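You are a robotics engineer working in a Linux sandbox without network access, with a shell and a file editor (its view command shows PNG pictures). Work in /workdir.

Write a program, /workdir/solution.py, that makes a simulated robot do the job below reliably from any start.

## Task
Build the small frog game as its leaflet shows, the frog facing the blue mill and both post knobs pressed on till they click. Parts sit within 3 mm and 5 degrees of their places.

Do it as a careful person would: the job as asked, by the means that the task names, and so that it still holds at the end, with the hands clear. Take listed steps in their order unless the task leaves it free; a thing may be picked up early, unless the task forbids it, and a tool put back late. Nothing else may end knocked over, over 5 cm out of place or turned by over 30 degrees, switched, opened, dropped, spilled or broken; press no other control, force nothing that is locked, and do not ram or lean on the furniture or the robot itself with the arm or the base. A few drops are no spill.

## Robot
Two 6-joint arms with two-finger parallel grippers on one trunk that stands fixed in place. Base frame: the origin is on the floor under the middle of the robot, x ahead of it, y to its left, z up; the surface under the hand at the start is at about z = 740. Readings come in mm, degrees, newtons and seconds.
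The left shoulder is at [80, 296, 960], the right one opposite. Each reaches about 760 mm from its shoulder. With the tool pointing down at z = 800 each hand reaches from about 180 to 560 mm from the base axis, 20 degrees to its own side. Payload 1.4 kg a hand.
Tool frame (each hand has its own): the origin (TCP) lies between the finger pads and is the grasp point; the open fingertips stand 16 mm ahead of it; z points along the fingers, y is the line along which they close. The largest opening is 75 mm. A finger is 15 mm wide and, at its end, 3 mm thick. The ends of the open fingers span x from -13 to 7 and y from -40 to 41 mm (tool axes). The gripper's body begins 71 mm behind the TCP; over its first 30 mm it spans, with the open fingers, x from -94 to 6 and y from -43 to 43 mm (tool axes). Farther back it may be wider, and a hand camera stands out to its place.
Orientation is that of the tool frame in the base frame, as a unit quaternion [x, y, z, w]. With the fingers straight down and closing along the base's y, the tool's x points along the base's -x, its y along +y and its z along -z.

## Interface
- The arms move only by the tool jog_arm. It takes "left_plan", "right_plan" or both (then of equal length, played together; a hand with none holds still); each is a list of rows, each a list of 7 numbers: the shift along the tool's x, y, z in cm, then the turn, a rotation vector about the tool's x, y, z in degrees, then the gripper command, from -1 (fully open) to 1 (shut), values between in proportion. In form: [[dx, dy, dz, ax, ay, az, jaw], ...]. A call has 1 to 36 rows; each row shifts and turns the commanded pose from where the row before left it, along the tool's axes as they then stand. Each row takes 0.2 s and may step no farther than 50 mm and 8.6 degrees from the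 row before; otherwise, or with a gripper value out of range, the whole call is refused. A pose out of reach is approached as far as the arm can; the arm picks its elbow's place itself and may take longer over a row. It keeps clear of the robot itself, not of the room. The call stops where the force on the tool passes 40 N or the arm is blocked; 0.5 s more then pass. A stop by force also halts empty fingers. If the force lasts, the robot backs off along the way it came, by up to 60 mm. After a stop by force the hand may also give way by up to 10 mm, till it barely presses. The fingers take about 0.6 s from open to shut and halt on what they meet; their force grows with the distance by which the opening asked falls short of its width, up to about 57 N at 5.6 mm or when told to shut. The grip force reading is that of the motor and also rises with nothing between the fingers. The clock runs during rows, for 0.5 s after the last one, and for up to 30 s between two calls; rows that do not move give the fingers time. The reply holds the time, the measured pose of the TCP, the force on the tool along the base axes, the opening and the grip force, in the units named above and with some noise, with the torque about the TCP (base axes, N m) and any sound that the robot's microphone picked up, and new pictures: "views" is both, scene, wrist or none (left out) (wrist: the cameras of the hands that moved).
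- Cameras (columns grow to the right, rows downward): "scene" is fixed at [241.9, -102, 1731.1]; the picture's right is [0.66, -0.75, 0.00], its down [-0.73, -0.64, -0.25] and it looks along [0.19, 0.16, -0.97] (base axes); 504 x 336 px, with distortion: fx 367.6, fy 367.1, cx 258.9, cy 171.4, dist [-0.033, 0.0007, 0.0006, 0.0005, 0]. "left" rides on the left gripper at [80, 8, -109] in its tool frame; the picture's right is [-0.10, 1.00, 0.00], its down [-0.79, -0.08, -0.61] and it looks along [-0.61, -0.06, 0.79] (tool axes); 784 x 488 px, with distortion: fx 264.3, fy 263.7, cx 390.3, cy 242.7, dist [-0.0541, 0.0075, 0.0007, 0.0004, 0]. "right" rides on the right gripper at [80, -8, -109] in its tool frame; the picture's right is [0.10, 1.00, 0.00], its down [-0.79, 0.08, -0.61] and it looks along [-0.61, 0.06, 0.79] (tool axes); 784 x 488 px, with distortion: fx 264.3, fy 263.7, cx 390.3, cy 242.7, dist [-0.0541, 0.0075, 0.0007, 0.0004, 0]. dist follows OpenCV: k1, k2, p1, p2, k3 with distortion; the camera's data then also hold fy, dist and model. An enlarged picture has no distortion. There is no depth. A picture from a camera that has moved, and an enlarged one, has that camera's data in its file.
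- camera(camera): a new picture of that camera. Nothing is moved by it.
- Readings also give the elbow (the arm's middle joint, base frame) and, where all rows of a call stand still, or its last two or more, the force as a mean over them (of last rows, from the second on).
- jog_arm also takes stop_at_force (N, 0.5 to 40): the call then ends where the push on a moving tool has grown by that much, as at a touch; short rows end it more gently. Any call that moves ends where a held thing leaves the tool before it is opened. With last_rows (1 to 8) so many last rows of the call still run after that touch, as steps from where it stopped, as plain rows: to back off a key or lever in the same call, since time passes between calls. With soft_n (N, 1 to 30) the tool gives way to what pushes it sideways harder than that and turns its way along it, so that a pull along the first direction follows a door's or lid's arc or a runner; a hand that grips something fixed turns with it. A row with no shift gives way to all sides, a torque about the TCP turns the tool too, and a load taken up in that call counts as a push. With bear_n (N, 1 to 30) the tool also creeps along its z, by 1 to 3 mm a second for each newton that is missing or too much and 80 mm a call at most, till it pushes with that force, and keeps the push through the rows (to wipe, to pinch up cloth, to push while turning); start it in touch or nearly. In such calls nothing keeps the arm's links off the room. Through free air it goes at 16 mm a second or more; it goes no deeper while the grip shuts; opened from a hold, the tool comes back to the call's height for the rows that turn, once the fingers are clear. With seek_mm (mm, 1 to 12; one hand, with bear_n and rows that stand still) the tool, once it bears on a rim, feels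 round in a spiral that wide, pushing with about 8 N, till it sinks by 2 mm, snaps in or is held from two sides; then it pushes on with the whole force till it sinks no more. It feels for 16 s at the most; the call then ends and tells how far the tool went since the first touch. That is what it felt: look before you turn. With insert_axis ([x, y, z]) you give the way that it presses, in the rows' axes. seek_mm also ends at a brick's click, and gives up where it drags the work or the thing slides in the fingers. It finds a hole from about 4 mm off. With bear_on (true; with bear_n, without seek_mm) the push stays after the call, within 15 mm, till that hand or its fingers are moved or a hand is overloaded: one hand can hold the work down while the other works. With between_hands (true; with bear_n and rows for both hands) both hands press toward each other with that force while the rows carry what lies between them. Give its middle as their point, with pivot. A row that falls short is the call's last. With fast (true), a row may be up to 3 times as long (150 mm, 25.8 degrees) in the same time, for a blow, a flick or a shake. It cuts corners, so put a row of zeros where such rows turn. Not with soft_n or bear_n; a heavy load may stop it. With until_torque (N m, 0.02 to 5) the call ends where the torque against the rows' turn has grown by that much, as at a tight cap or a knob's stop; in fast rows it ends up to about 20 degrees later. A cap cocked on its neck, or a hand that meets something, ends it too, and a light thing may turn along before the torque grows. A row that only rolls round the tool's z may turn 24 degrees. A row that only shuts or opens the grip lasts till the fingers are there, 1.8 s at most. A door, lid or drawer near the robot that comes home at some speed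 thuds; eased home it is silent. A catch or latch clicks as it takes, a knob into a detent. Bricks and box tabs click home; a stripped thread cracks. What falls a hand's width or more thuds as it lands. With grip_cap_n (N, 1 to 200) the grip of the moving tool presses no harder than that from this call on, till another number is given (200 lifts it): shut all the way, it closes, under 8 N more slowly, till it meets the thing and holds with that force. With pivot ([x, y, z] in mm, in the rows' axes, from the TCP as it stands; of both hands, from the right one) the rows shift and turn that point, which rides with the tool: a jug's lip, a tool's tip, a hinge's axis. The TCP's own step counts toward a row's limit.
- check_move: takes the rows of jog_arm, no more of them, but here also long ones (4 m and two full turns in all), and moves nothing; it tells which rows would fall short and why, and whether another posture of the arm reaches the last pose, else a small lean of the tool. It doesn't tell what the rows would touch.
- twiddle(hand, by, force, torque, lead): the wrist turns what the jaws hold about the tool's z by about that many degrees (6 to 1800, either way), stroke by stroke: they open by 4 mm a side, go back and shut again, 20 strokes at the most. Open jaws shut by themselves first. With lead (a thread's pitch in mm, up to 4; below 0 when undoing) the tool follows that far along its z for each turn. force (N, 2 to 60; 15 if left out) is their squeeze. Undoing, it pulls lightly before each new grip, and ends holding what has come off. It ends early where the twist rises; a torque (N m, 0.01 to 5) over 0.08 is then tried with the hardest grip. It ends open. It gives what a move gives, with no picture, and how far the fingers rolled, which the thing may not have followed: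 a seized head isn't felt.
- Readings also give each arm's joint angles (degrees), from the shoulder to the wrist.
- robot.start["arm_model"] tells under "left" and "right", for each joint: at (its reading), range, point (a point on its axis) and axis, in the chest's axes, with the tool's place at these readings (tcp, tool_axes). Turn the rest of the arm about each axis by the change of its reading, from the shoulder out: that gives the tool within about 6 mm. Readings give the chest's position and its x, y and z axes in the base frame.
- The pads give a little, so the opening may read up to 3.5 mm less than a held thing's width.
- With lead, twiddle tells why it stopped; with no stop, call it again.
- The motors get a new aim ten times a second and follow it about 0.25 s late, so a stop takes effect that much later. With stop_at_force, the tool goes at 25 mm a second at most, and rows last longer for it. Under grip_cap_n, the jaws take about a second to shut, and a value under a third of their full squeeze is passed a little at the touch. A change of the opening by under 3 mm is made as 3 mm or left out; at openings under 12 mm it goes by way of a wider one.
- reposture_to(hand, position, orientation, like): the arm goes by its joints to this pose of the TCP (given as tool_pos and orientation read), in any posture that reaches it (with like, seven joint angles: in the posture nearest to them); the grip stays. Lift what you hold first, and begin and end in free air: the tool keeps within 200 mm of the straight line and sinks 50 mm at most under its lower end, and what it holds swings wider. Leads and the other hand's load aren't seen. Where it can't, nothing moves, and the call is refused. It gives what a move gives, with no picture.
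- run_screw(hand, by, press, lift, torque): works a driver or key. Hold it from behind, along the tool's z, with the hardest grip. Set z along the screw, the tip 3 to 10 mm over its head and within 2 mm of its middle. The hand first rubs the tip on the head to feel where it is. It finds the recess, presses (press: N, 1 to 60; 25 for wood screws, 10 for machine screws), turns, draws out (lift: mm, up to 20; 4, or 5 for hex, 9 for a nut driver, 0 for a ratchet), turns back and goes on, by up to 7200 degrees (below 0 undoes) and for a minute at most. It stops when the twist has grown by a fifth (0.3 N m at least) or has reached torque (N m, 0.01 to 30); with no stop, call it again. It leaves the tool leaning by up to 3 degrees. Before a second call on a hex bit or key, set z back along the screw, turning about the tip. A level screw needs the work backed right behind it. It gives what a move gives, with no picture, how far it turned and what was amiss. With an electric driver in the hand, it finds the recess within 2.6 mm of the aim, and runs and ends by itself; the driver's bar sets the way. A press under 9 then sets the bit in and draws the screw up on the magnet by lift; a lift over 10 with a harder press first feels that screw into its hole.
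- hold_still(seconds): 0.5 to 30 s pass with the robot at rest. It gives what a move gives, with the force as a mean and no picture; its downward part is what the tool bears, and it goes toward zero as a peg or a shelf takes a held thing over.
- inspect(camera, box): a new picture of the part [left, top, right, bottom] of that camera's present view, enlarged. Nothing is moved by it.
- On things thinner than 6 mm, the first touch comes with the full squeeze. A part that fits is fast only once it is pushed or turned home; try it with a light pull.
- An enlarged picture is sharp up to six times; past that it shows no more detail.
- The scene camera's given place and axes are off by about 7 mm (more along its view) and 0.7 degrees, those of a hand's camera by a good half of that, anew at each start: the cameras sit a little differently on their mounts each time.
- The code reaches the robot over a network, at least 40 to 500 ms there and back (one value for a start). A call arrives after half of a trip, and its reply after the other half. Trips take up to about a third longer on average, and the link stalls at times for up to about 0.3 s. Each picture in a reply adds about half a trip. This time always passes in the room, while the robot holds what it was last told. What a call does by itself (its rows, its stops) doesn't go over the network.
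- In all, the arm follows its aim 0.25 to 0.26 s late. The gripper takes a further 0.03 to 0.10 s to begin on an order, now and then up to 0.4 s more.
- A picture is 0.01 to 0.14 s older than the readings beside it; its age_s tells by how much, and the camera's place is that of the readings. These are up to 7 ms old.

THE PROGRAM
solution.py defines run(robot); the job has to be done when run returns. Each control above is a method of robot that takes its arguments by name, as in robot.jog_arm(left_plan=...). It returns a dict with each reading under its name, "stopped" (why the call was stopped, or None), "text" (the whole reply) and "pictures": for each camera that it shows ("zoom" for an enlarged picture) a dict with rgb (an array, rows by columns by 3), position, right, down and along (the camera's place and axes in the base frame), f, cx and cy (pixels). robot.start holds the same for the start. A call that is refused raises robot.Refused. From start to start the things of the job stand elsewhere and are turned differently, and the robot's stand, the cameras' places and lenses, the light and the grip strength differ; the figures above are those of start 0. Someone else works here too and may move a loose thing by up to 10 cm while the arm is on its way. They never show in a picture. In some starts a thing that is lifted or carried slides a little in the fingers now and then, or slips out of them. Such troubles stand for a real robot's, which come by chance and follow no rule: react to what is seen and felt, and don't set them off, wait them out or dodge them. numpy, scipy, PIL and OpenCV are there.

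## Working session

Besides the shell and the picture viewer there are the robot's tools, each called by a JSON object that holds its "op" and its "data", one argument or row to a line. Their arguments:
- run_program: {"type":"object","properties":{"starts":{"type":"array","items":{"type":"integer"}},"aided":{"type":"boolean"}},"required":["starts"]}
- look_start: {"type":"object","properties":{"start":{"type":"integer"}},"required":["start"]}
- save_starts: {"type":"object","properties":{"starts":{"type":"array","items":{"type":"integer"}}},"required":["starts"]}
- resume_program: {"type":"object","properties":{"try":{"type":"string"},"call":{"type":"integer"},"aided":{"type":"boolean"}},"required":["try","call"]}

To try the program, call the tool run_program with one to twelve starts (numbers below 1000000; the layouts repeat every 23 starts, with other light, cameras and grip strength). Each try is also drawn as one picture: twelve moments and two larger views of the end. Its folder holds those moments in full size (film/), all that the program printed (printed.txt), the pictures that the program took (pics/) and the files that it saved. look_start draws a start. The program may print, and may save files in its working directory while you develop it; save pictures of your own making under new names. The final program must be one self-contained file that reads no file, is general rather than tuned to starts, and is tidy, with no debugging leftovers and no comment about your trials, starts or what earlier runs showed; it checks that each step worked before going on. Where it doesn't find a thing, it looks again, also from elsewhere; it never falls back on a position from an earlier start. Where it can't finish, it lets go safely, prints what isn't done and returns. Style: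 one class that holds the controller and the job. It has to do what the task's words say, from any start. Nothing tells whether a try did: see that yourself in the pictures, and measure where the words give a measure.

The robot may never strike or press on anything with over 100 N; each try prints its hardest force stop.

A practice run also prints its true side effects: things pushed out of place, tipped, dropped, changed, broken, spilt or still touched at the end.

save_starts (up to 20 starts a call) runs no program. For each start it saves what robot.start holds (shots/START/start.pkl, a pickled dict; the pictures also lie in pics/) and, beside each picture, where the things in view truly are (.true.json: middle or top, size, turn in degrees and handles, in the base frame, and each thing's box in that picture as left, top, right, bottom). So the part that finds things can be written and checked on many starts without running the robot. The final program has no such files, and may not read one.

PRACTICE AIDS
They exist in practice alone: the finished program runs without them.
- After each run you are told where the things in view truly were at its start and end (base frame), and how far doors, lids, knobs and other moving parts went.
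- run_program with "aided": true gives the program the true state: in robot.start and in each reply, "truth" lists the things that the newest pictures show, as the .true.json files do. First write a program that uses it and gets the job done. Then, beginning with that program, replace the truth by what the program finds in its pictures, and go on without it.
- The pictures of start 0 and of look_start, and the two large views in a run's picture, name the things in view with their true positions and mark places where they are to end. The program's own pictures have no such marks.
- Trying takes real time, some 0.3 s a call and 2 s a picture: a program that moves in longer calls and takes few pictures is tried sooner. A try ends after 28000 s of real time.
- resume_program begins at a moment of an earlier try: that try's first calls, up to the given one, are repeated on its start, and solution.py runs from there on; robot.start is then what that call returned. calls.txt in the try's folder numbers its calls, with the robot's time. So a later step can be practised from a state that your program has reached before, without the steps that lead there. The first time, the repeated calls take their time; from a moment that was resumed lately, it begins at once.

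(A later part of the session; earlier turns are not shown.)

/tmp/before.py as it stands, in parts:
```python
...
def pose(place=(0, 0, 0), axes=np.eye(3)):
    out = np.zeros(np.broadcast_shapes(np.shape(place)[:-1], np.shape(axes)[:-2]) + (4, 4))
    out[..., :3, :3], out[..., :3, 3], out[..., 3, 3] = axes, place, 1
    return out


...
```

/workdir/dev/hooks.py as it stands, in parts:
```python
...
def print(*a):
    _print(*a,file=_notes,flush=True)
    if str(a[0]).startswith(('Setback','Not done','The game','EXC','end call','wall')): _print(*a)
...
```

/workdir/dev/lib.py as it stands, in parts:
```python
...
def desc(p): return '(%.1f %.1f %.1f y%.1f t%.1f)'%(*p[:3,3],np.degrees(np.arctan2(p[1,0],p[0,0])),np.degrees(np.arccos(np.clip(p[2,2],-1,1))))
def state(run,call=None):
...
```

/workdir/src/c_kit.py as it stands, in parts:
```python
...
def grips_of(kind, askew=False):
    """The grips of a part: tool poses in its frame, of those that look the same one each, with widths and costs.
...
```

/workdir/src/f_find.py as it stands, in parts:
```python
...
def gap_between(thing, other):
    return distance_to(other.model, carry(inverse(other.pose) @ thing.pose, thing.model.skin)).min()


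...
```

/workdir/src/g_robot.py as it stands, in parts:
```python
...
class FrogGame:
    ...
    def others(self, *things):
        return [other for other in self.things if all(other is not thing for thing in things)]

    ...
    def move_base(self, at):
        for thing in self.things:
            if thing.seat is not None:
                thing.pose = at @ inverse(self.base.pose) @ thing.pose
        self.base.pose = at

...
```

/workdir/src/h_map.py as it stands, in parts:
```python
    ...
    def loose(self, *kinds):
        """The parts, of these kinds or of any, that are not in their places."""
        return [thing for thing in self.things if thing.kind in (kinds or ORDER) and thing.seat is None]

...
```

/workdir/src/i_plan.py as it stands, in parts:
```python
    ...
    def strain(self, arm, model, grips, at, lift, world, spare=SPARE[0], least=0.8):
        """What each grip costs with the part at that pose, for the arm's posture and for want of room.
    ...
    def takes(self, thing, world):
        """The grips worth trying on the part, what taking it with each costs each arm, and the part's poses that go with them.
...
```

{"op": "run_program", "data": {
  "starts": [215,216,217,218,219,220,221,222]
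}}

```text
start 215: the program ran to its end; ended at 1210 s after 558 calls; force stops 0; side effects: none; picture: runs/051_start215/film.png
truly, at the start (base frame, mm): small frog game base middle [467.0, -70.0, 818.0], turned -95.0 degrees; brass frog middle [640.0, -317.0, 764.0], turned -178.0 degrees; blue mill middle [658.0, -234.0, 753.0], turned 152.0 degrees; yellow bridge middle [464.0, -333.0, 760.0], turned 1.0 degrees; sloping side board middle [523.0, 125.0, 785.0], turned 6.0 degrees; yellow bridge middle [599.0, -251.0, 760.0], turned -112.0 degrees; sloping side board middle [519.0, 162.0, 785.0], turned 6.0 degrees; lettered back board middle [515.0, 200.0, 794.0], turned 6.0 degrees; top rail middle [323.0, -38.0, 746.0], turned 96.0 degrees; yellow sun middle [482.0, -209.0, 757.0], turned -89.0 degrees; post knob middle [384.0, 246.0, 753.0], turned 125.0 degrees; post knob middle [384.0, 79.0, 753.0], turned 62.0 degrees; peg holder middle [399.0, -264.0, 752.0], turned -91.0 degrees; board holder middle [519.0, 162.0, 754.0], turned 6.0 degrees
truly, at the end (base frame, mm): small frog game base middle [467.0, -70.0, 818.0], turned -95.0 degrees; brass frog middle [492.0, -72.0, 797.0], turned -95.0 degrees; blue mill middle [417.0, -66.0, 807.0], turned -95.0 degrees; yellow bridge middle [412.0, -123.0, 794.0], turned 85.0 degrees; sloping side board middle [476.0, 29.0, 820.0], turned -5.0 degrees; yellow bridge middle [422.0, -8.0, 794.0], turned -95.0 degrees; sloping side board middle [457.0, -168.0, 820.0], turned -5.0 degrees; lettered back board middle [551.0, -76.0, 829.0], turned 85.0 degrees; top rail middle [550.0, -76.0, 881.0], turned -95.0 degrees; yellow sun middle [551.0, -76.0, 903.0], turned -94.0 degrees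; post knob middle [559.0, 22.0, 901.0], turned 55.0 degrees; post knob middle [542.0, -175.0, 901.0], turned 45.0 degrees; peg holder middle [399.0, -264.0, 752.0], turned -91.0 degrees; piston wing nut middle [430.0, 470.0, 751.0], turned -90.0 degrees; scrap tray middle [550.0, 470.0, 753.0], turned -90.0 degrees; board holder middle [519.0, 160.0, 754.0], turned 6.0 degrees
Setback: the sun has shifted in the fingers
Setback: there is nowhere to put the sun
Setback: the sun is not where it was
The game is built.

start 216: the program ran to its end; ended at 984 s after 527 calls; force stops 0; side effects: none; picture: runs/051_start216/film.png
truly, at the start (base frame, mm): small frog game base middle [405.0, 70.0, 818.0], turned -90.0 degrees; brass frog middle [547.0, 83.0, 764.0], turned 86.0 degrees; blue mill middle [577.0, -192.0, 753.0], turned 161.0 degrees; yellow bridge middle [285.0, 115.0, 760.0], turned -92.0 degrees; sloping side board middle [379.0, 240.0, 785.0], turned -24.0 degrees; yellow bridge middle [225.0, 185.0, 760.0], turned -59.0 degrees; sloping side board middle [395.0, 274.0, 785.0], turned -24.0 degrees; lettered back board middle [410.0, 309.0, 794.0], turned -24.0 degrees; top rail middle [265.0, 65.0, 746.0], turned -89.0 degrees; yellow sun middle [229.0, -48.0, 766.0], turned 60.0 degrees; post knob middle [247.0, 278.0, 753.0], turned 173.0 degrees; post knob middle [214.0, 84.0, 753.0], turned 168.0 degrees; peg holder middle [365.0, -110.0, 752.0], turned -90.0 degrees; board holder middle [395.0, 274.0, 754.0], turned -24.0 degrees
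truly, at the end (base frame, mm): small frog game base middle [405.0, 70.0, 818.0], turned -90.0 degrees; brass frog middle [430.0, 69.0, 797.0], turned -90.0 degrees; blue mill middle [355.0, 69.0, 807.0], turned -90.0 degrees; yellow bridge middle [355.0, 12.0, 794.0], turned -90.0 degrees; sloping side board middle [405.0, 169.0, 820.0], turned 0.0 degrees; yellow bridge middle [355.0, 127.0, 794.0], turned 90.0 degrees; sloping side board middle [404.0, -29.0, 820.0], turned 0.0 degrees; lettered back board middle [489.0, 69.0, 829.0], turned 90.0 degrees; top rail middle [490.0, 69.0, 881.0], turned -90.0 degrees; yellow sun middle [490.0, 69.0, 903.0], turned 90.0 degrees; post knob middle [489.0, 169.0, 901.0], turned -145.0 degrees; post knob middle [489.0, -29.0, 901.0], turned 77.0 degrees; board holder middle [395.0, 277.0, 754.0], turned -25.0 degrees; peg holder middle [365.0, -110.0, 752.0], turned -90.0 degrees; scrap tray middle [500.0, 620.0, 753.0], turned -90.0 degrees
The game is built.

start 217: the program ran to its end; ended at 1047 s after 544 calls; force stops 0; side effects: none; picture: runs/051_start217/film.png
truly, at the start (base frame, mm): small frog game base middle [451.0, -151.0, 818.0], turned 180.0 degrees; brass frog middle [280.0, -380.0, 764.0], turned 0.0 degrees; blue mill middle [607.0, -268.0, 753.0], turned -114.0 degrees; yellow bridge middle [550.0, -356.0, 760.0], turned -119.0 degrees; sloping side board middle [472.0, 44.0, 785.0], turned -16.0 degrees; yellow bridge middle [266.0, -296.0, 760.0], turned -74.0 degrees; sloping side board middle [483.0, 80.0, 785.0], turned -16.0 degrees; lettered back board middle [493.0, 117.0, 794.0], turned -16.0 degrees; top rail middle [303.0, -130.0, 746.0], turned -92.0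 degrees; yellow sun middle [390.0, -406.0, 766.0], turned -134.0 degrees; post knob middle [342.0, 60.0, 753.0], turned 132.0 degrees; post knob middle [378.0, 205.0, 753.0], turned -3.0 degrees; peg holder middle [432.0, -303.0, 752.0], turned -91.0 degrees; board holder middle [483.0, 80.0, 754.0], turned -16.0 degrees
truly, at the end (base frame, mm): small frog game base middle [451.0, -151.0, 818.0], turned 180.0 degrees; brass frog middle [450.0, -176.0, 797.0], turned 180.0 degrees; blue mill middle [450.0, -101.0, 807.0], turned 0.0 degrees; yellow bridge middle [393.0, -101.0, 794.0], turned 0.0 degrees; sloping side board middle [352.0, -151.0, 820.0], turned -90.0 degrees; yellow bridge middle [509.0, -101.0, 794.0], turned 180.0 degrees; sloping side board middle [550.0, -150.0, 820.0], turned -90.0 degrees; lettered back board middle [450.0, -235.0, 829.0], turned 0.0 degrees; top rail middle [450.0, -234.0, 881.0], turned 180.0 degrees; yellow sun middle [450.0, -234.0, 903.0], turned 180.0 degrees; post knob middle [352.0, -235.0, 901.0], turned -44.0 degrees; post knob middle [550.0, -235.0, 901.0], turned -56.0 degrees; brass follower middle [340.0, 450.0, 745.0], turned -90.0 degrees; peg holder middle [432.0, -303.0, 752.0], turned -91.0 degrees; piston wing nut middle [430.0, 420.0, 751.0], turned -90.0 degrees; piston spacer middle [340.0, 550.0, 752.0], turned -90.0 degrees
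The game is built.

start 218: the program ran to its end; ended at 1328 s after 602 calls; force stops 0; side effects: none; picture: runs/051_start218/film.png
truly, at the start (base frame, mm): small frog game base middle [505.0, 20.0, 818.0], turned -90.0 degrees; brass frog middle [504.0, -232.0, 764.0], turned 14.0 degrees; blue mill middle [646.0, -91.0, 753.0], turned -65.0 degrees; yellow bridge middle [432.0, -254.0, 760.0], turned -83.0 degrees; sloping side board middle [552.0, 197.0, 785.0], turned -2.0 degrees; yellow bridge middle [316.0, -121.0, 760.0], turned 106.0 degrees; sloping side board middle [553.0, 235.0, 785.0], turned -2.0 degrees; lettered back board middle [554.0, 273.0, 794.0], turned -2.0 degrees; top rail middle [371.0, 20.0, 746.0], turned -92.0 degrees; yellow sun middle [588.0, -135.0, 752.0], turned 7.0 degrees; post knob middle [324.0, -23.0, 753.0], turned 60.0 degrees; post knob middle [467.0, 341.0, 753.0], turned 172.0 degrees; peg holder middle [465.0, -160.0, 752.0], turned -90.0 degrees; board holder middle [553.0, 235.0, 754.0], turned -2.0 degrees
truly, at the end (base frame, mm): small frog game base middle [469.0, 20.0, 818.0], turned -91.0 degrees; brass frog middle [494.0, 20.0, 797.0], turned -91.0 degrees; blue mill middle [420.0, 20.0, 807.0], turned 89.0 degrees; yellow bridge middle [419.0, -37.0, 794.0], turned -91.0 degrees; sloping side board middle [469.0, 119.0, 820.0], turned -1.0 degrees; yellow bridge middle [420.0, 78.0, 794.0], turned 89.0 degrees; sloping side board middle [469.0, -79.0, 820.0], turned 0.0 degrees; lettered back board middle [553.0, 18.0, 829.0], turned -90.0 degrees; top rail middle [554.0, 19.0, 881.0], turned 89.0 degrees; yellow sun middle [554.0, 19.0, 903.0], turned 90.0 degrees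; post knob middle [552.0, -80.0, 901.0], turned 93.0 degrees; post knob middle [554.0, 118.0, 901.0], turned -169.0 degrees; peg holder middle [465.0, -160.0, 752.0], turned -90.0 degrees; board holder middle [553.0, 235.0, 754.0], turned -2.0 degrees; piston wing nut middle [480.0, 570.0, 751.0], turned -90.0 degrees; piston spacer middle [390.0, 700.0, 752.0], turned -90.0 degrees
Setback: there is nowhere to put the sun
Setback: there is nowhere to put the sun
Setback: the sun is not where it was
Setback: the sun is not where it was
The game is built.

start 219: the program ran to its end; ended at 1052 s after 552 calls; force stops 0; side effects: none; picture: runs/051_start219/film.png
truly, at the start (base frame, mm): small frog game base middle [472.0, -83.0, 818.0], turned -89.0 degrees; brass frog middle [263.0, 1.0, 763.0], turned 5.0 degrees; blue mill middle [406.0, -365.0, 753.0], turned 95.0 degrees; yellow bridge middle [474.0, -341.0, 760.0], turned -54.0 degrees; sloping side board middle [535.0, 70.0, 785.0], turned 5.0 degrees; yellow bridge middle [648.0, -308.0, 760.0], turned -144.0 degrees; sloping side board middle [532.0, 108.0, 785.0], turned 5.0 degrees; lettered back board middle [528.0, 146.0, 794.0], turned 5.0 degrees; top rail middle [318.0, -60.0, 746.0], turned -98.0 degrees; yellow sun middle [597.0, -254.0, 766.0], turned 34.0 degrees; post knob middle [413.0, 232.0, 753.0], turned 7.0 degrees; post knob middle [307.0, 190.0, 753.0], turned -138.0 degrees; peg holder middle [415.0, -260.0, 752.0], turned -90.0 degrees; board holder middle [532.0, 108.0, 754.0], turned 5.0 degrees
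truly, at the end (base frame, mm): small frog game base middle [449.0, -83.0, 818.0], turned -95.0 degrees; brass frog middle [474.0, -84.0, 797.0], turned -95.0 degrees; blue mill middle [400.0, -78.0, 807.0], turned -95.0 degrees; yellow bridge middle [395.0, -136.0, 794.0], turned 86.0 degrees; sloping side board middle [443.0, -181.0, 820.0], turned -5.0 degrees; yellow bridge middle [404.0, -21.0, 794.0], turned -95.0 degrees; sloping side board middle [458.0, 15.0, 820.0], turned -4.0 degrees; lettered back board middle [533.0, -88.0, 829.0], turned 85.0 degrees; top rail middle [534.0, -89.0, 881.0], turned 86.0 degrees; yellow sun middle [534.0, -88.0, 903.0], turned 85.0 degrees; post knob middle [541.0, 9.0, 901.0], turned 80.0 degrees; post knob middle [525.0, -188.0, 901.0], turned -166.0 degrees; peg holder middle [415.0, -260.0, 752.0], turned -90.0 degrees; piston wing nut middle [430.0, 470.0, 751.0], turned -90.0 degrees; scrap tray middle [550.0, 470.0, 753.0], turned -90.0 degrees; board holder middle [531.0, 107.0, 754.0], turned 5.0 degrees
The game is built.

start 220: the program ran to its end; ended at 973 s after 480 calls; force stops 0; side effects: none; picture: runs/051_start220/film.png
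truly, at the start (base frame, mm): small frog game base middle [455.0, 20.0, 818.0], turned -90.0 degrees; brass frog middle [443.0, -230.0, 764.0], turned -100.0 degrees; blue mill middle [602.0, 8.0, 753.0], turned 105.0 degrees; yellow bridge middle [523.0, -189.0, 765.0], turned -107.0 degrees; sloping side board middle [503.0, 172.0, 785.0], turned 5.0 degrees; yellow bridge middle [606.0, -231.0, 760.0], turned -144.0 degrees; sloping side board middle [500.0, 210.0, 785.0], turned 5.0 degrees; lettered back board middle [496.0, 248.0, 794.0], turned 5.0 degrees; top rail middle [310.0, 51.0, 746.0], turned -85.0 degrees; yellow sun middle [354.0, -234.0, 766.0], turned 104.0 degrees; post knob middle [517.0, 324.0, 753.0], turned -25.0 degrees; post knob middle [431.0, 312.0, 753.0], turned 17.0 degrees; peg holder middle [415.0, -145.0, 752.0], turned -90.0 degrees; brass follower middle [340.0, 600.0, 745.0], turned -90.0 degrees; piston wing nut middle [430.0, 570.0, 751.0], turned -90.0 degrees; piston spacer middle [340.0, 700.0, 752.0], turned -90.0 degrees
truly, at the end (base frame, mm): small frog game base middle [455.0, 20.0, 818.0], turned -90.0 degrees; brass frog middle [479.0, 19.0, 797.0], turned -90.0 degrees; blue mill middle [404.0, 20.0, 807.0], turned 90.0 degrees; yellow bridge middle [405.0, -38.0, 794.0], turned -91.0 degrees; sloping side board middle [454.0, -79.0, 820.0], turned 0.0 degrees; yellow bridge middle [405.0, 77.0, 794.0], turned -89.0 degrees; sloping side board middle [455.0, 119.0, 820.0], turned 0.0 degrees; lettered back board middle [539.0, 19.0, 829.0], turned -90.0 degrees; top rail middle [539.0, 19.0, 881.0], turned -90.0 degrees; yellow sun middle [539.0, 19.0, 903.0], turned -90.0 degrees; post knob middle [539.0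, -79.0, 901.0], turned -59.0 degrees; post knob middle [539.0, 119.0, 901.0], turned 172.0 degrees; peg holder middle [415.0, -145.0, 752.0], turned -90.0 degrees; board holder middle [499.0, 211.0, 754.0], turned 5.0 degrees; brass follower middle [340.0, 600.0, 745.0], turned -90.0 degrees; piston wing nut middle [430.0, 570.0, 751.0], turned -90.0 degrees
Setback: the sun is not where it was
The game is built.

start 221: the program ran to its end; ended at 1177 s after 565 calls; force stops 0; side effects: none; picture: runs/051_start221/film.png
truly, at the start (base frame, mm): small frog game base middle [498.0, 0.0, 818.0], turned -89.0 degrees; brass frog middle [367.0, -255.0, 764.0], turned 40.0 degrees; blue mill middle [640.0, -27.0, 753.0], turned 160.0 degrees; yellow bridge middle [509.0, -229.0, 760.0], turned -135.0 degrees; sloping side board middle [500.0, 149.0, 785.0], turned 3.0 degrees; yellow bridge middle [446.0, -240.0, 760.0], turned 167.0 degrees; sloping side board middle [498.0, 187.0, 785.0], turned 3.0 degrees; lettered back board middle [496.0, 225.0, 794.0], turned 3.0 degrees; top rail middle [369.0, 24.0, 746.0], turned 89.0 degrees; yellow sun middle [645.0, -245.0, 766.0], turned 52.0 degrees; post knob middle [476.0, 278.0, 753.0], turned -144.0 degrees; post knob middle [372.0, 178.0, 753.0], turned -57.0 degrees; brass follower middle [390.0, 600.0, 745.0], turned -90.0 degrees; peg holder middle [465.0, -160.0, 752.0], turned -90.0 degrees; piston wing nut middle [480.0, 570.0, 751.0], turned -90.0 degrees; piston spacer middle [390.0, 700.0, 752.0], turned -90.0 degrees
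truly, at the end (base frame, mm): small frog game base middle [436.0, -4.0, 818.0], turned -89.0 degrees; brass frog middle [461.0, -4.0, 797.0], turned -89.0 degrees; blue mill middle [385.0, -5.0, 807.0], turned 91.0 degrees; yellow bridge middle [385.0, 52.0, 794.0], turned -89.0 degrees; sloping side board middle [438.0, -104.0, 820.0], turned 1.0 degrees; yellow bridge middle [387.0, -63.0, 794.0], turned -89.0 degrees; sloping side board middle [434.0, 95.0, 820.0], turned 1.0 degrees; lettered back board middle [520.0, -3.0, 829.0], turned -89.0 degrees; top rail middle [520.0, -2.0, 881.0], turned 91.0 degrees; yellow sun middle [520.0, -1.0, 903.0], turned 91.0 degrees; post knob middle [518.0, 96.0, 901.0], turned -3.0 degrees; post knob middle [522.0, -102.0, 901.0], turned -107.0 degrees; peg holder middle [465.0, -160.0, 752.0], turned -90.0 degrees; board holder middle [498.0, 189.0, 754.0], turned 3.0 degrees; brass follower middle [390.0, 600.0, 745.0], turned -90.0 degrees; piston wing nut middle [480.0, 570.0, 751.0], turned -90.0 degrees
The game is built.

start 222: the program ran to its end; ended at 1057 s after 506 calls; force stops 0; side effects: none; picture: runs/051_start222/film.png
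truly, at the start (base frame, mm): small frog game base middle [450.0, -111.0, 818.0], turned -91.0 degrees; brass frog middle [420.0, -412.0, 764.0], turned 44.0 degrees; blue mill middle [607.0, -211.0, 753.0], turned -131.0 degrees; yellow bridge middle [279.0, -251.0, 763.0], turned 28.0 degrees; sloping side board middle [474.0, 62.0, 785.0], turned -8.0 degrees; yellow bridge middle [578.0, -346.0, 760.0], turned -178.0 degrees; sloping side board middle [479.0, 100.0, 785.0], turned -8.0 degrees; lettered back board middle [484.0, 138.0, 794.0], turned -8.0 degrees; top rail middle [303.0, -148.0, 746.0], turned -78.0 degrees; yellow sun middle [344.0, -389.0, 766.0], turned 167.0 degrees; post knob middle [299.0, 60.0, 753.0], turned -28.0 degrees; post knob middle [366.0, 82.0, 753.0], turned 33.0 degrees; peg holder middle [415.0, -310.0, 752.0], turned -90.0 degrees; brass follower middle [340.0, 450.0, 745.0], turned -90.0 degrees; piston wing nut middle [430.0, 420.0, 751.0], turned -90.0 degrees; piston spacer middle [340.0, 550.0, 752.0], turned -90.0 degrees
truly, at the end (base frame, mm): small frog game base middle [450.0, -111.0, 818.0], turned -91.0 degrees; brass frog middle [475.0, -111.0, 797.0], turned -91.0 degrees; blue mill middle [400.0, -110.0, 807.0], turned -91.0 degrees; yellow bridge middle [401.0, -53.0, 794.0], turned -91.0 degrees; sloping side board middle [451.0, -12.0, 820.0], turned -1.0 degrees; yellow bridge middle [400.0, -169.0, 794.0], turned -90.0 degrees; sloping side board middle [449.0, -210.0, 820.0], turned 0.0 degrees; lettered back board middle [535.0, -112.0, 829.0], turned 89.0 degrees; top rail middle [534.0, -111.0, 881.0], turned 89.0 degrees; yellow sun middle [534.0, -111.0, 903.0], turned 89.0 degrees; post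 knob middle [536.0, -13.0, 901.0], turned -117.0 degrees; post knob middle [533.0, -211.0, 901.0], turned 140.0 degrees; brass follower middle [340.0, 450.0, 745.0], turned -90.0 degrees; peg holder middle [415.0, -310.0, 752.0], turned -90.0 degrees; piston wing nut middle [430.0, 420.0, 751.0], turned -90.0 degrees; scrap tray middle [550.0, 420.0, 753.0], turned -90.0 degrees
The game is built.
```

```bash
cd /workdir && ls runs/050_start210 runs/050_start210/film; ls runs/050_start210/pics | wc -l; df -h . | tail -1
```

```text
runs/050_start210:
calls.txt
film
film.png
pics
printed.txt
solution.py

runs/050_start210/film:
00_0s.png
01_45s.png
02_93s.png
03_140s.png
04_218s.png
05_328s.png
06_407s.png
07_578s.png
08_808s.png
09_1000s.png
10_1176s.png
11_1329s.png
434
/dev/vda        252G   14G   68G  17% /
```

{"op": "run_program", "data": {
  "starts": [223,224,225,226,227,228,229]
}}

```text
start 223: the program ran to its end; ended at 1825 s after 763 calls; force stops 0; side effects: none; picture: runs/052_start223/film.png
truly, at the start (base frame, mm): small frog game base middle [432.0, -98.0, 818.0], turned 176.0 degrees; brass frog middle [407.0, -356.0, 764.0], turned 64.0 degrees; blue mill middle [570.0, -382.0, 753.0], turned -122.0 degrees; yellow bridge middle [216.0, -263.0, 746.0], turned 50.0 degrees; sloping side board middle [457.0, 52.0, 785.0], turned -6.0 degrees; yellow bridge middle [226.0, -323.0, 760.0], turned -161.0 degrees; sloping side board middle [461.0, 90.0, 785.0], turned -6.0 degrees; lettered back board middle [465.0, 128.0, 794.0], turned -6.0 degrees; top rail middle [267.0, -59.0, 746.0], turned -93.0 degrees; yellow sun middle [520.0, -314.0, 766.0], turned -145.0 degrees; post knob middle [261.0, 107.0, 753.0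], turned -8.0 degrees; post knob middle [494.0, 202.0, 753.0], turned 58.0 degrees; peg holder middle [365.0, -260.0, 752.0], turned -90.0 degrees; board holder middle [461.0, 90.0, 754.0], turned -6.0 degrees
truly, at the end (base frame, mm): small frog game base middle [433.0, -98.0, 818.0], turned 176.0 degrees; brass frog middle [431.0, -123.0, 797.0], turned 176.0 degrees; blue mill middle [435.0, -48.0, 807.0], turned -4.0 degrees; yellow bridge middle [494.0, -52.0, 794.0], turned -4.0 degrees; sloping side board middle [334.0, -90.0, 820.0], turned -94.0 degrees; yellow bridge middle [378.0, -44.0, 794.0], turned 175.0 degrees; sloping side board middle [531.0, -105.0, 820.0], turned -94.0 degrees; lettered back board middle [428.0, -181.0, 829.0], turned -4.0 degrees; top rail middle [426.0, -182.0, 881.0], turned 176.0 degrees; yellow sun middle [426.0, -183.0, 903.0], turned 176.0 degrees; post knob middle [328.0, -175.0, 901.0], turned 29.0 degrees; post knob middle [526.0, -189.0, 901.0], turned 1.0 degrees; peg holder middle [365.0, -260.0, 752.0], turned -90.0 degrees; brass follower middle [290.0, 500.0, 745.0], turned -90.0 degrees; piston wing nut middle [380.0, 470.0, 751.0], turned -90.0 degrees; scrap tray middle [500.0, 470.0, 753.0], turned -90.0 degrees
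Setback: the frog has slipped out of the fingers
Setback: the frog is not where it was
Setback: the frog has slipped out of the fingers
Setback: the right arm was stopped on its way
The game is built.

start 224: the program ran to its end; ended at 933 s after 481 calls; force stops 0; side effects: none; picture: runs/052_start224/film.png
truly, at the start (base frame, mm): small frog game base middle [466.0, -96.0, 818.0], turned -1.0 degrees; brass frog middle [383.0, -346.0, 764.0], turned 101.0 degrees; blue mill middle [613.0, -355.0, 753.0], turned 124.0 degrees; yellow bridge middle [281.0, -227.0, 760.0], turned 112.0 degrees; sloping side board middle [431.0, 41.0, 785.0], turned -9.0 degrees; yellow bridge middle [614.0, -203.0, 760.0], turned -65.0 degrees; sloping side board middle [437.0, 78.0, 785.0], turned -9.0 degrees; lettered back board middle [442.0, 116.0, 794.0], turned -9.0 degrees; top rail middle [305.0, -54.0, 746.0], turned -83.0 degrees; yellow sun middle [613.0, 3.0, 766.0], turned -62.0 degrees; post knob middle [396.0, 267.0, 753.0], turned 60.0 degrees; post knob middle [586.0, 89.0, 753.0], turned -131.0 degrees; peg holder middle [415.0, -260.0, 752.0], turned -90.0 degrees; brass follower middle [340.0, 500.0, 745.0], turned -90.0 degrees; piston wing nut middle [430.0, 470.0, 751.0], turned -90.0 degrees; piston spacer middle [340.0, 600.0, 752.0], turned -90.0 degrees
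truly, at the end (base frame, mm): small frog game base middle [466.0, -96.0, 818.0], turned -1.0 degrees; brass frog middle [467.0, -71.0, 797.0], turned -1.0 degrees; blue mill middle [466.0, -146.0, 807.0], turned 179.0 degrees; yellow bridge middle [407.0, -146.0, 794.0], turned 179.0 degrees; sloping side board middle [367.0, -95.0, 820.0], turned 90.0 degrees; yellow bridge middle [523.0, -147.0, 794.0], turned 0.0 degrees; sloping side board middle [565.0, -97.0, 820.0], turned 89.0 degrees; lettered back board middle [468.0, -12.0, 829.0], turned -1.0 degrees; top rail middle [467.0, -13.0, 881.0], turned 179.0 degrees; yellow sun middle [468.0, -13.0, 903.0], turned 0.0 degrees; post knob middle [368.0, -11.0, 901.0], turned -136.0 degrees; post knob middle [566.0, -13.0, 901.0], turned -104.0 degrees; peg holder middle [415.0, -260.0, 752.0], turned -90.0 degrees; scrap tray middle [550.0, 470.0, 753.0], turned -90.0 degrees; board holder middle [436.0, 77.0, 754.0], turned -9.0 degrees
The game is built.

start 225: the program ran to its end; ended at 1782 s after 871 calls; force stops 0; side effects: none; picture: runs/052_start225/film.png
truly, at the start (base frame, mm): small frog game base middle [555.0, 20.0, 818.0], turned -90.0 degrees; brass frog middle [553.0, -201.0, 764.0], turned -124.0 degrees; blue mill middle [653.0, -218.0, 753.0], turned -89.0 degrees; yellow bridge middle [434.0, 36.0, 746.0], turned -92.0 degrees; sloping side board middle [556.0, 192.0, 785.0], turned 17.0 degrees; yellow bridge middle [416.0, -241.0, 760.0], turned -113.0 degrees; sloping side board middle [545.0, 228.0, 785.0], turned 17.0 degrees; lettered back board middle [534.0, 265.0, 794.0], turned 17.0 degrees; top rail middle [400.0, 42.0, 746.0], turned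 -90.0 degrees; yellow sun middle [702.0, -15.0, 766.0], turned -155.0 degrees; post knob middle [406.0, 330.0, 753.0], turned 95.0 degrees; post knob middle [401.0, 279.0, 753.0], turned 126.0 degrees; brass follower middle [440.0, 600.0, 745.0], turned -90.0 degrees; piston spacer middle [440.0, 700.0, 752.0], turned -90.0 degrees; piston wing nut middle [530.0, 570.0, 751.0], turned -90.0 degrees; peg holder middle [533.0, -140.0, 752.0], turned -91.0 degrees
truly, at the end (base frame, mm): small frog game base middle [469.0, 16.0, 818.0], turned -90.0 degrees; brass frog middle [494.0, 16.0, 797.0], turned -90.0 degrees; blue mill middle [420.0, 17.0, 807.0], turned 90.0 degrees; yellow bridge middle [420.0, 74.0, 794.0], turned 90.0 degrees; sloping side board middle [470.0, 115.0, 820.0], turned 0.0 degrees; yellow bridge middle [419.0, -41.0, 794.0], turned -90.0 degrees; sloping side board middle [469.0, -83.0, 820.0], turned 0.0 degrees; lettered back board middle [553.0, 16.0, 829.0], turned -90.0 degrees; top rail middle [552.0, 15.0, 881.0], turned -90.0 degrees; yellow sun middle [552.0, 15.0, 903.0], turned 90.0 degrees; post knob middle [552.0, -83.0, 901.0], turned 99.0 degrees; post knob middle [554.0, 115.0, 901.0], turned 101.0 degrees; board holder middle [544.0, 230.0, 754.0], turned 18.0 degrees; peg holder middle [533.0, -140.0, 752.0], turned -91.0 degrees; piston wing nut middle [530.0, 570.0, 751.0], turned -90.0 degrees
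Setback: the mill is not where it was
Setback: the bridge was not between the fingers as it should be
Setback: the bridge was not between the fingers as it should be
Setback: the bridge has slipped out of the fingers
Setback: the sun is not where it was
The game is built.

start 226: the program ran to its end; ended at 1130 s after 437 calls; force stops 0; side effects: none; picture: runs/052_start226/film.png
truly, at the start (base frame, mm): small frog game base middle [466.0, 1.0, 818.0], turned -93.0 degrees; brass frog middle [306.0, 7.0, 777.0], turned 131.0 degrees; blue mill middle [601.0, 163.0, 753.0], turned 104.0 degrees; yellow bridge middle [532.0, -231.0, 760.0], turned -158.0 degrees; sloping side board middle [475.0, 173.0, 785.0], turned -7.0 degrees; yellow bridge middle [381.0, -245.0, 760.0], turned -93.0 degrees; sloping side board middle [479.0, 211.0, 785.0], turned -7.0 degrees; lettered back board middle [484.0, 249.0, 794.0], turned -7.0 degrees; top rail middle [312.0, 10.0, 746.0], turned -90.0 degrees; yellow sun middle [610.0, -23.0, 766.0], turned -131.0 degrees; post knob middle [307.0, 276.0, 753.0], turned -98.0 degrees; post knob middle [598.0, 61.0, 753.0], turned -169.0 degrees; peg holder middle [415.0, -160.0, 752.0], turned -90.0 degrees; brass follower middle [340.0, 600.0, 745.0], turned -90.0 degrees; piston wing nut middle [430.0, 570.0, 751.0], turned -90.0 degrees; piston spacer middle [340.0, 700.0, 752.0], turned -90.0 degrees
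truly, at the end (base frame, mm): small frog game base middle [435.0, 3.0, 818.0], turned -93.0 degrees; brass frog middle [461.0, 1.0, 797.0], turned -93.0 degrees; blue mill middle [386.0, 4.0, 807.0], turned 88.0 degrees; yellow bridge middle [389.0, 63.0, 794.0], turned -93.0 degrees; sloping side board middle [440.0, 102.0, 820.0], turned -3.0 degrees; yellow bridge middle [383.0, -52.0, 794.0], turned 87.0 degrees; sloping side board middle [430.0, -96.0, 820.0], turned -3.0 degrees; lettered back board middle [520.0, -2.0, 829.0], turned -93.0 degrees; top rail middle [312.0, 10.0, 746.0], turned -90.0 degrees; yellow sun middle [610.0, -23.0, 766.0], turned -131.0 degrees; post knob middle [307.0, 276.0, 753.0], turned -98.0 degrees; post knob middle [598.0, 61.0, 753.0], turned -169.0 degrees; peg holder middle [415.0, -160.0, 752.0], turned -90.0 degrees; board holder middle [479.0, 211.0, 754.0], turned -7.0 degrees; brass follower middle [340.0, 600.0, 745.0], turned -90.0 degrees; scrap tray middle [550.0, 570.0, 753.0], turned -90.0 degrees
Setback: no hand can get at the rail
Setback: the rail cannot be got at as it seems to lie
Setback: no hand can get at the rail
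Setback: no hand can get at the rail
Setback: the rail cannot be got at as it seems to lie
Setback: no hand can get at the rail
Setback: no hand can get at the rail
Setback: the rail cannot be got at as it seems to lie
Setback: no hand can get at the rail
Setback: no hand can get at the rail
Setback: the rail cannot be got at as it seems to lie
Setback: no hand can get at the rail
Not done: rail, knob, knob, sun

start 227: the program ran to its end; ended at 1379 s after 615 calls; force stops 0; side effects: none; picture: runs/052_start227/film.png
truly, at the start (base frame, mm): small frog game base middle [505.0, -80.0, 818.0], turned -90.0 degrees; brass frog middle [421.0, -326.0, 764.0], turned 98.0 degrees; blue mill middle [316.0, -354.0, 753.0], turned -177.0 degrees; yellow bridge middle [374.0, -44.0, 766.0], turned 179.0 degrees; sloping side board middle [451.0, 120.0, 785.0], turned 4.0 degrees; yellow bridge middle [647.0, -138.0, 760.0], turned 79.0 degrees; sloping side board middle [449.0, 158.0, 785.0], turned 4.0 degrees; lettered back board middle [446.0, 195.0, 794.0], turned 4.0 degrees; top rail middle [362.0, -80.0, 746.0], turned -90.0 degrees; yellow sun middle [637.0, -186.0, 766.0], turned -161.0 degrees; post knob middle [335.0, 134.0, 753.0], turned -66.0 degrees; post knob middle [317.0, 17.0, 753.0], turned 57.0 degrees; board holder middle [449.0, 158.0, 754.0], turned 4.0 degrees; peg holder middle [465.0, -260.0, 752.0], turned -90.0 degrees; piston wing nut middle [480.0, 470.0, 751.0], turned -90.0 degrees; brass follower middle [390.0, 500.0, 745.0], turned -90.0 degrees
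truly, at the end (base frame, mm): small frog game base middle [480.0, -82.0, 818.0], turned -95.0 degrees; brass frog middle [505.0, -84.0, 797.0], turned -95.0 degrees; blue mill middle [430.0, -79.0, 807.0], turned -95.0 degrees; yellow bridge middle [435.0, -20.0, 794.0], turned -95.0 degrees; sloping side board middle [489.0, 16.0, 820.0], turned -5.0 degrees; yellow bridge middle [424.0, -135.0, 794.0], turned 85.0 degrees; sloping side board middle [471.0, -180.0, 820.0], turned -5.0 degrees; lettered back board middle [564.0, -89.0, 829.0], turned 85.0 degrees; top rail middle [563.0, -88.0, 881.0], turned 85.0 degrees; yellow sun middle [564.0, -88.0, 903.0], turned -95.0 degrees; post knob middle [572.0, 9.0, 901.0], turned -92.0 degrees; post knob middle [555.0, -188.0, 901.0], turned 89.0 degrees; peg holder middle [465.0, -260.0, 752.0], turned -90.0 degrees; piston wing nut middle [480.0, 470.0, 751.0], turned -90.0 degrees; board holder middle [448.0, 156.0, 754.0], turned 5.0 degrees; scrap tray middle [600.0, 470.0, 753.0], turned -90.0 degrees
Setback: the rail is not where it was
The game is built.

start 228: the program ran to its end; ended at 1646 s after 669 calls; force stops 0; side effects: none; picture: runs/052_start228/film.png
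truly, at the start (base frame, mm): small frog game base middle [451.0, -34.0, 818.0], turned -80.0 degrees; brass frog middle [357.0, -282.0, 759.0], turned -31.0 degrees; blue mill middle [571.0, -265.0, 753.0], turned -67.0 degrees; yellow bridge middle [223.0, 21.0, 760.0], turned 72.0 degrees; sloping side board middle [391.0, 168.0, 785.0], turned -13.0 degrees; yellow bridge middle [241.0, -38.0, 763.0], turned 176.0 degrees; sloping side board middle [399.0, 205.0, 785.0], turned -13.0 degrees; lettered back board middle [408.0, 242.0, 794.0], turned -13.0 degrees; top rail middle [298.0, 0.0, 746.0], turned -86.0 degrees; yellow sun middle [286.0, -273.0, 766.0], turned -49.0 degrees; post knob middle [239.0, 189.0, 753.0], turned 58.0 degrees; post knob middle [263.0, 254.0, 753.0], turned -117.0 degrees; peg holder middle [365.0, -210.0, 752.0], turned -90.0 degrees; board holder middle [399.0, 205.0, 754.0], turned -13.0 degrees; frog game leaflet middle [700.0, 19.0, 873.0], turned -97.0 degrees
truly, at the end (base frame, mm): small frog game base middle [451.0, -33.0, 818.0], turned -80.0 degrees; brass frog middle [476.0, -29.0, 797.0], turned -80.0 degrees; blue mill middle [402.0, -41.0, 807.0], turned -80.0 degrees; yellow bridge middle [412.0, -99.0, 794.0], turned 100.0 degrees; sloping side board middle [434.0, 64.0, 820.0], turned 10.0 degrees; yellow bridge middle [391.0, 15.0, 794.0], turned -79.0 degrees; sloping side board middle [469.0, -131.0, 820.0], turned 10.0 degrees; lettered back board middle [533.0, -19.0, 829.0], turned -80.0 degrees; top rail middle [534.0, -19.0, 881.0], turned -80.0 degrees; yellow sun middle [534.0, -18.0, 903.0], turned -79.0 degrees; post knob middle [551.0, -116.0, 901.0], turned 14.0 degrees; post knob middle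 [516.0, 79.0, 901.0], turned -60.0 degrees; peg holder middle [365.0, -210.0, 752.0], turned -90.0 degrees; board holder middle [399.0, 205.0, 754.0], turned -13.0 degrees; piston wing nut middle [380.0, 520.0, 751.0], turned -90.0 degrees; brass follower middle [290.0, 550.0, 745.0], turned -90.0 degrees
Setback: not found: frog
The game is built.

start 229: the program ran to its end; ended at 1194 s after 585 calls; force stops 0; side effects: none; picture: runs/052_start229/film.png
truly, at the start (base frame, mm): small frog game base middle [455.0, -130.0, 818.0], turned -90.0 degrees; brass frog middle [445.0, -407.0, 764.0], turned -41.0 degrees; blue mill middle [574.0, -336.0, 753.0], turned 107.0 degrees; yellow bridge middle [329.0, -190.0, 746.0], turned 70.0 degrees; sloping side board middle [368.0, 23.0, 785.0], turned 9.0 degrees; yellow bridge middle [581.0, -228.0, 760.0], turned 76.0 degrees; sloping side board middle [362.0, 60.0, 785.0], turned 9.0 degrees; lettered back board middle [357.0, 98.0, 794.0], turned 9.0 degrees; top rail middle [293.0, -132.0, 746.0], turned -96.0 degrees; yellow sun middle [558.0, -405.0, 766.0], turned 65.0 degrees; post knob middle [530.0, 145.0, 753.0], turned 157.0 degrees; post knob middle [590.0, -48.0, 753.0], turned 11.0 degrees; board holder middle [362.0, 60.0, 754.0], turned 9.0 degrees; peg holder middle [415.0, -310.0, 752.0], turned -90.0 degrees
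truly, at the end (base frame, mm): small frog game base middle [428.0, -130.0, 818.0], turned -91.0 degrees; brass frog middle [453.0, -131.0, 797.0], turned -91.0 degrees; blue mill middle [379.0, -131.0, 807.0], turned 89.0 degrees; yellow bridge middle [379.0, -72.0, 794.0], turned 89.0 degrees; sloping side board middle [426.0, -229.0, 820.0], turned -1.0 degrees; yellow bridge middle [378.0, -187.0, 794.0], turned -91.0 degrees; sloping side board middle [430.0, -31.0, 820.0], turned -1.0 degrees; lettered back board middle [512.0, -131.0, 829.0], turned 89.0 degrees; top rail middle [511.0, -131.0, 881.0], turned 89.0 degrees; yellow sun middle [511.0, -130.0, 903.0], turned 89.0 degrees; post knob middle [513.0, -33.0, 901.0], turned 155.0 degrees; post knob middle [511.0, -231.0, 901.0], turned 13.0 degrees; peg holder middle [415.0, -310.0, 752.0], turned -90.0 degrees; scrap tray middle [550.0, 420.0, 753.0], turned -90.0 degrees; board holder middle [362.0, 58.0, 754.0], turned 9.0 degrees
The game is built.
```

View /workdir/runs/051_start221/film.png

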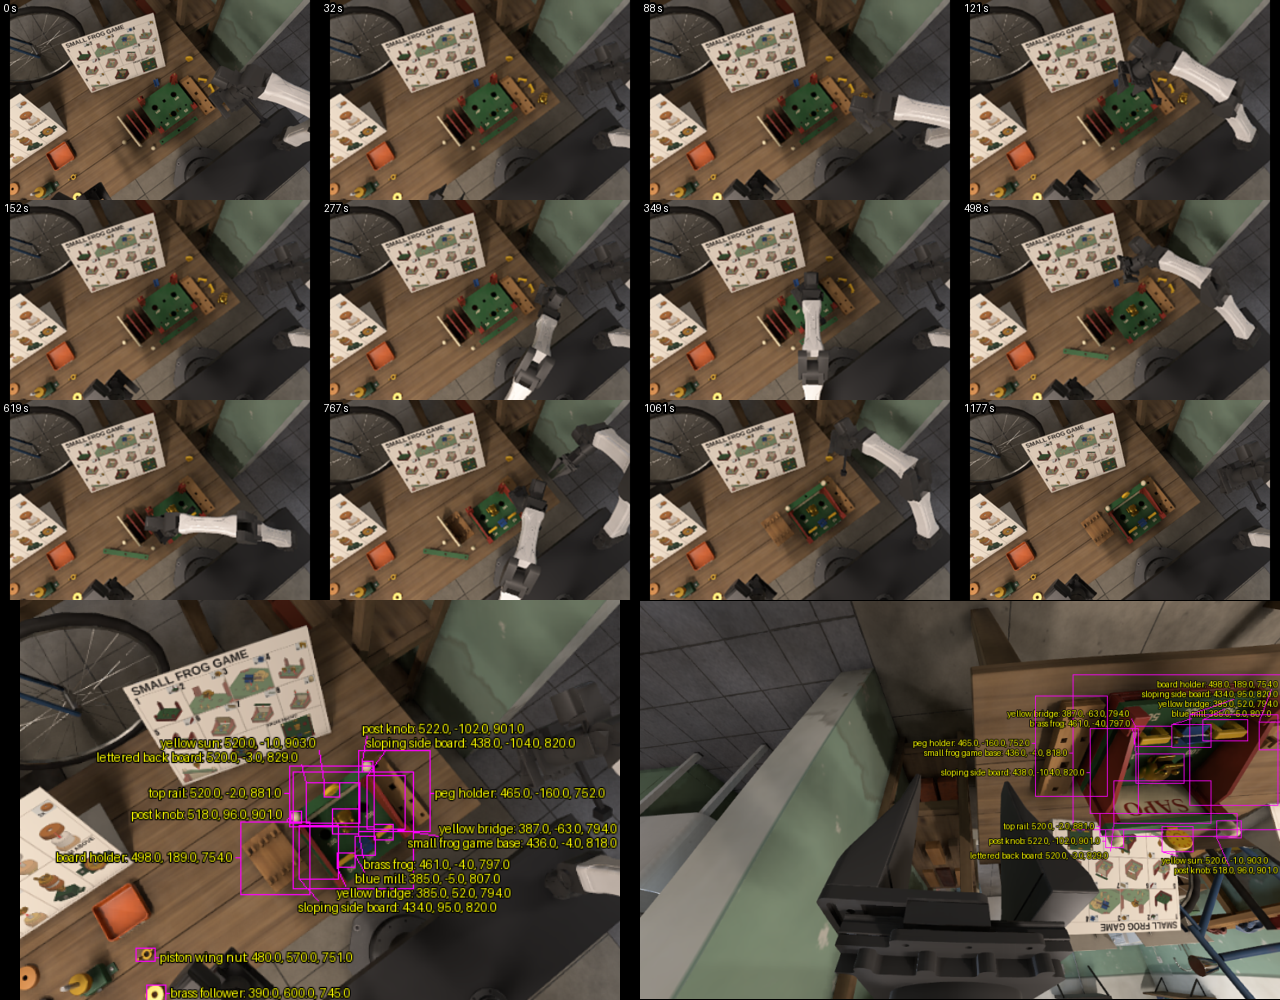

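```bash
cd /workdir && export OMP_NUM_THREADS=1 && ls runs/048_start180/state* | tr '\n' ' ' && grep "^==" runs/048_start180/notes.txt | cut -c1-120 && cat > dev/t121.py <<'E'
exec(open('/workdir/dev/lib.py').read())
f=sorted(glob.glob('runs/048_start180/state_*'))[0]
g=state('048_start180',int(f[-7:-4]))
rail=g.loose('rail')[0]; home=g.base.pose
print(desc(home),desc(rail.pose))
for L in (0,15,20,25,28,31,36,40):
    g.move_base(pose(-L*X)@home); t=time.process_time()
    w=g.others(rail)
    sq=g.takes(rail,w).take.min()
    G=grips_of('rail',True)
    ask=[ (g.strain(a,rail.model,G,rail.pose,30,w)[0]+G.cost).min() for a in g.arms.values()]
    G=grips_of('rail')
    nar=[ (g.strain(a,rail.model,G,rail.pose,30,w,9)[0]+G.cost).min() for a in g.arms.values()]
    print(L,round(gap_between(rail,g.base),1),sq,ask,nar,time.process_time()-t)
E
python3 dev/t121.py
```

```text
runs/048_start180/state_076.pkl runs/048_start180/state_088.pkl runs/048_start180/state_103.pkl runs/048_start180/state_117.pkl runs/048_start180/state_136.pkl runs/048_start180/state_150.pkl runs/048_start180/state_168.pkl runs/048_start180/state_181.pkl runs/048_start180/state_200.pkl runs/048_start180/state_222.pkl runs/048_start180/state_234.pkl runs/048_start180/state_253.pkl runs/048_start180/state_265.pkl runs/048_start180/state_288.pkl runs/048_start180/state_300.pkl runs/048_start180/state_322.pkl runs/048_start180/state_333.pkl runs/048_start180/state_347.pkl runs/048_start180/state_360.pkl runs/048_start180/state_379.pkl runs/048_start180/state_394.pkl runs/048_start180/state_419.pkl runs/048_start180/state_435.pkl == call 76 t=215 cpu=124 PICK frog left w38 d4 sq1 c0.2 tilt 16 from (296 3 753 y132 t0) to 0
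== call 103 t=285 cpu=141 PICK mill left w25 d4 sq1 c3.8 tilt 32 from (597 162 740 y104 t0) to 0
== call 136 t=341 cpu=157 PICK bridge right w12 d4 sq1 c0.0 tilt 0 from (374 -246 740 y87 t0) to 0
== call 168 t=398 cpu=171 PICK bridge right w12 d4 sq1 c0.1 tilt 16 from (526 -232 740 y-158 t0) to 1
== PULL call 200 (28,)
== call 222 t=495 cpu=199 PICK side board left w8 d9 sq1 c0.4 tilt 8 from (473 211 749 y-7 t0) to 1
== call 253 t=554 cpu=216 PICK side board left w8 d4 sq1 c2.0 tilt 32 from (469 173 748 y-7 t0) to 0
== call 288 t=621 cpu=238 PICK back board left w8 d4 sq1 c3.5 tilt 48 from (478 249 749 y173 t0) to 0
== call 322 t=700 cpu=258 PICK rail right w24 d12 sq1 c7.9 tilt 40 from (306 9 740 y-90 t0) to 0
== call 347 t=753 cpu=272 PICK knob left w22 d9 sq1 c0.5 tilt 16 from (300 275 740 y94 t0) to 1
== call 379 t=812 cpu=289 PICK knob left w22 d9 sq1 c5.0 tilt 48 from (593 60 740 y-177 t0) to 0
== call 419 t=884 cpu=309 PICK sun right w22 d9 sq0 c12.3 tilt 57 from (603 -24 740 y-131 t0) to (372 -238 743 y100 t59)
(460.4 0.4 740.0 y-92.5 t0.0) (305.8 9.0 740.0 y89.8 t0.0)
0 43.2 3.178446032231277 [np.float64(3.836666666666667), np.float64(3.281111111111111)] [np.float64(2.281111111111111), np.float64(2.281111111111111)] 5.593435604000001
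15 28.2 3.178446032231277 [np.float64(4.010576332584223), np.float64(3.281111111111111)] [np.float64(3.178446032231277), np.float64(2.281111111111111)] 1.2538728680000002
20 23.2 4.684045181299664 [np.float64(6.3760616971471755), np.float64(3.281111111111111)] [np.float64(4.121729701289137), np.float64(2.281111111111111)] 1.2626497519999997
25 18.2 4.7034232271511645 [np.float64(7.085250321332258), np.float64(5.411111111111111)] [np.float64(4.7034232271511645), np.float64(3.566174145733581)] 1.3170468960000008
28 15.2 7.314334267825726 [np.float64(7.66196057269089), np.float64(10.752034080313924)] [np.float64(4.7034232271511645), np.float64(3.566174145733581)] 1.352953371
31 12.2 inf [np.float64(10.37626652421607), np.float64(10.752034080313924)] [np.float64(5.555516648595308), np.float64(9.66343701232632)] 1.3807808020000003
36 7.4 inf [np.float64(inf), np.float64(inf)] [np.float64(inf), np.float64(inf)] 1.3981556499999996
40 3.4 inf [np.float64(inf), np.float64(inf)] [np.float64(inf), np.float64(inf)] 1.4345099969999993
```

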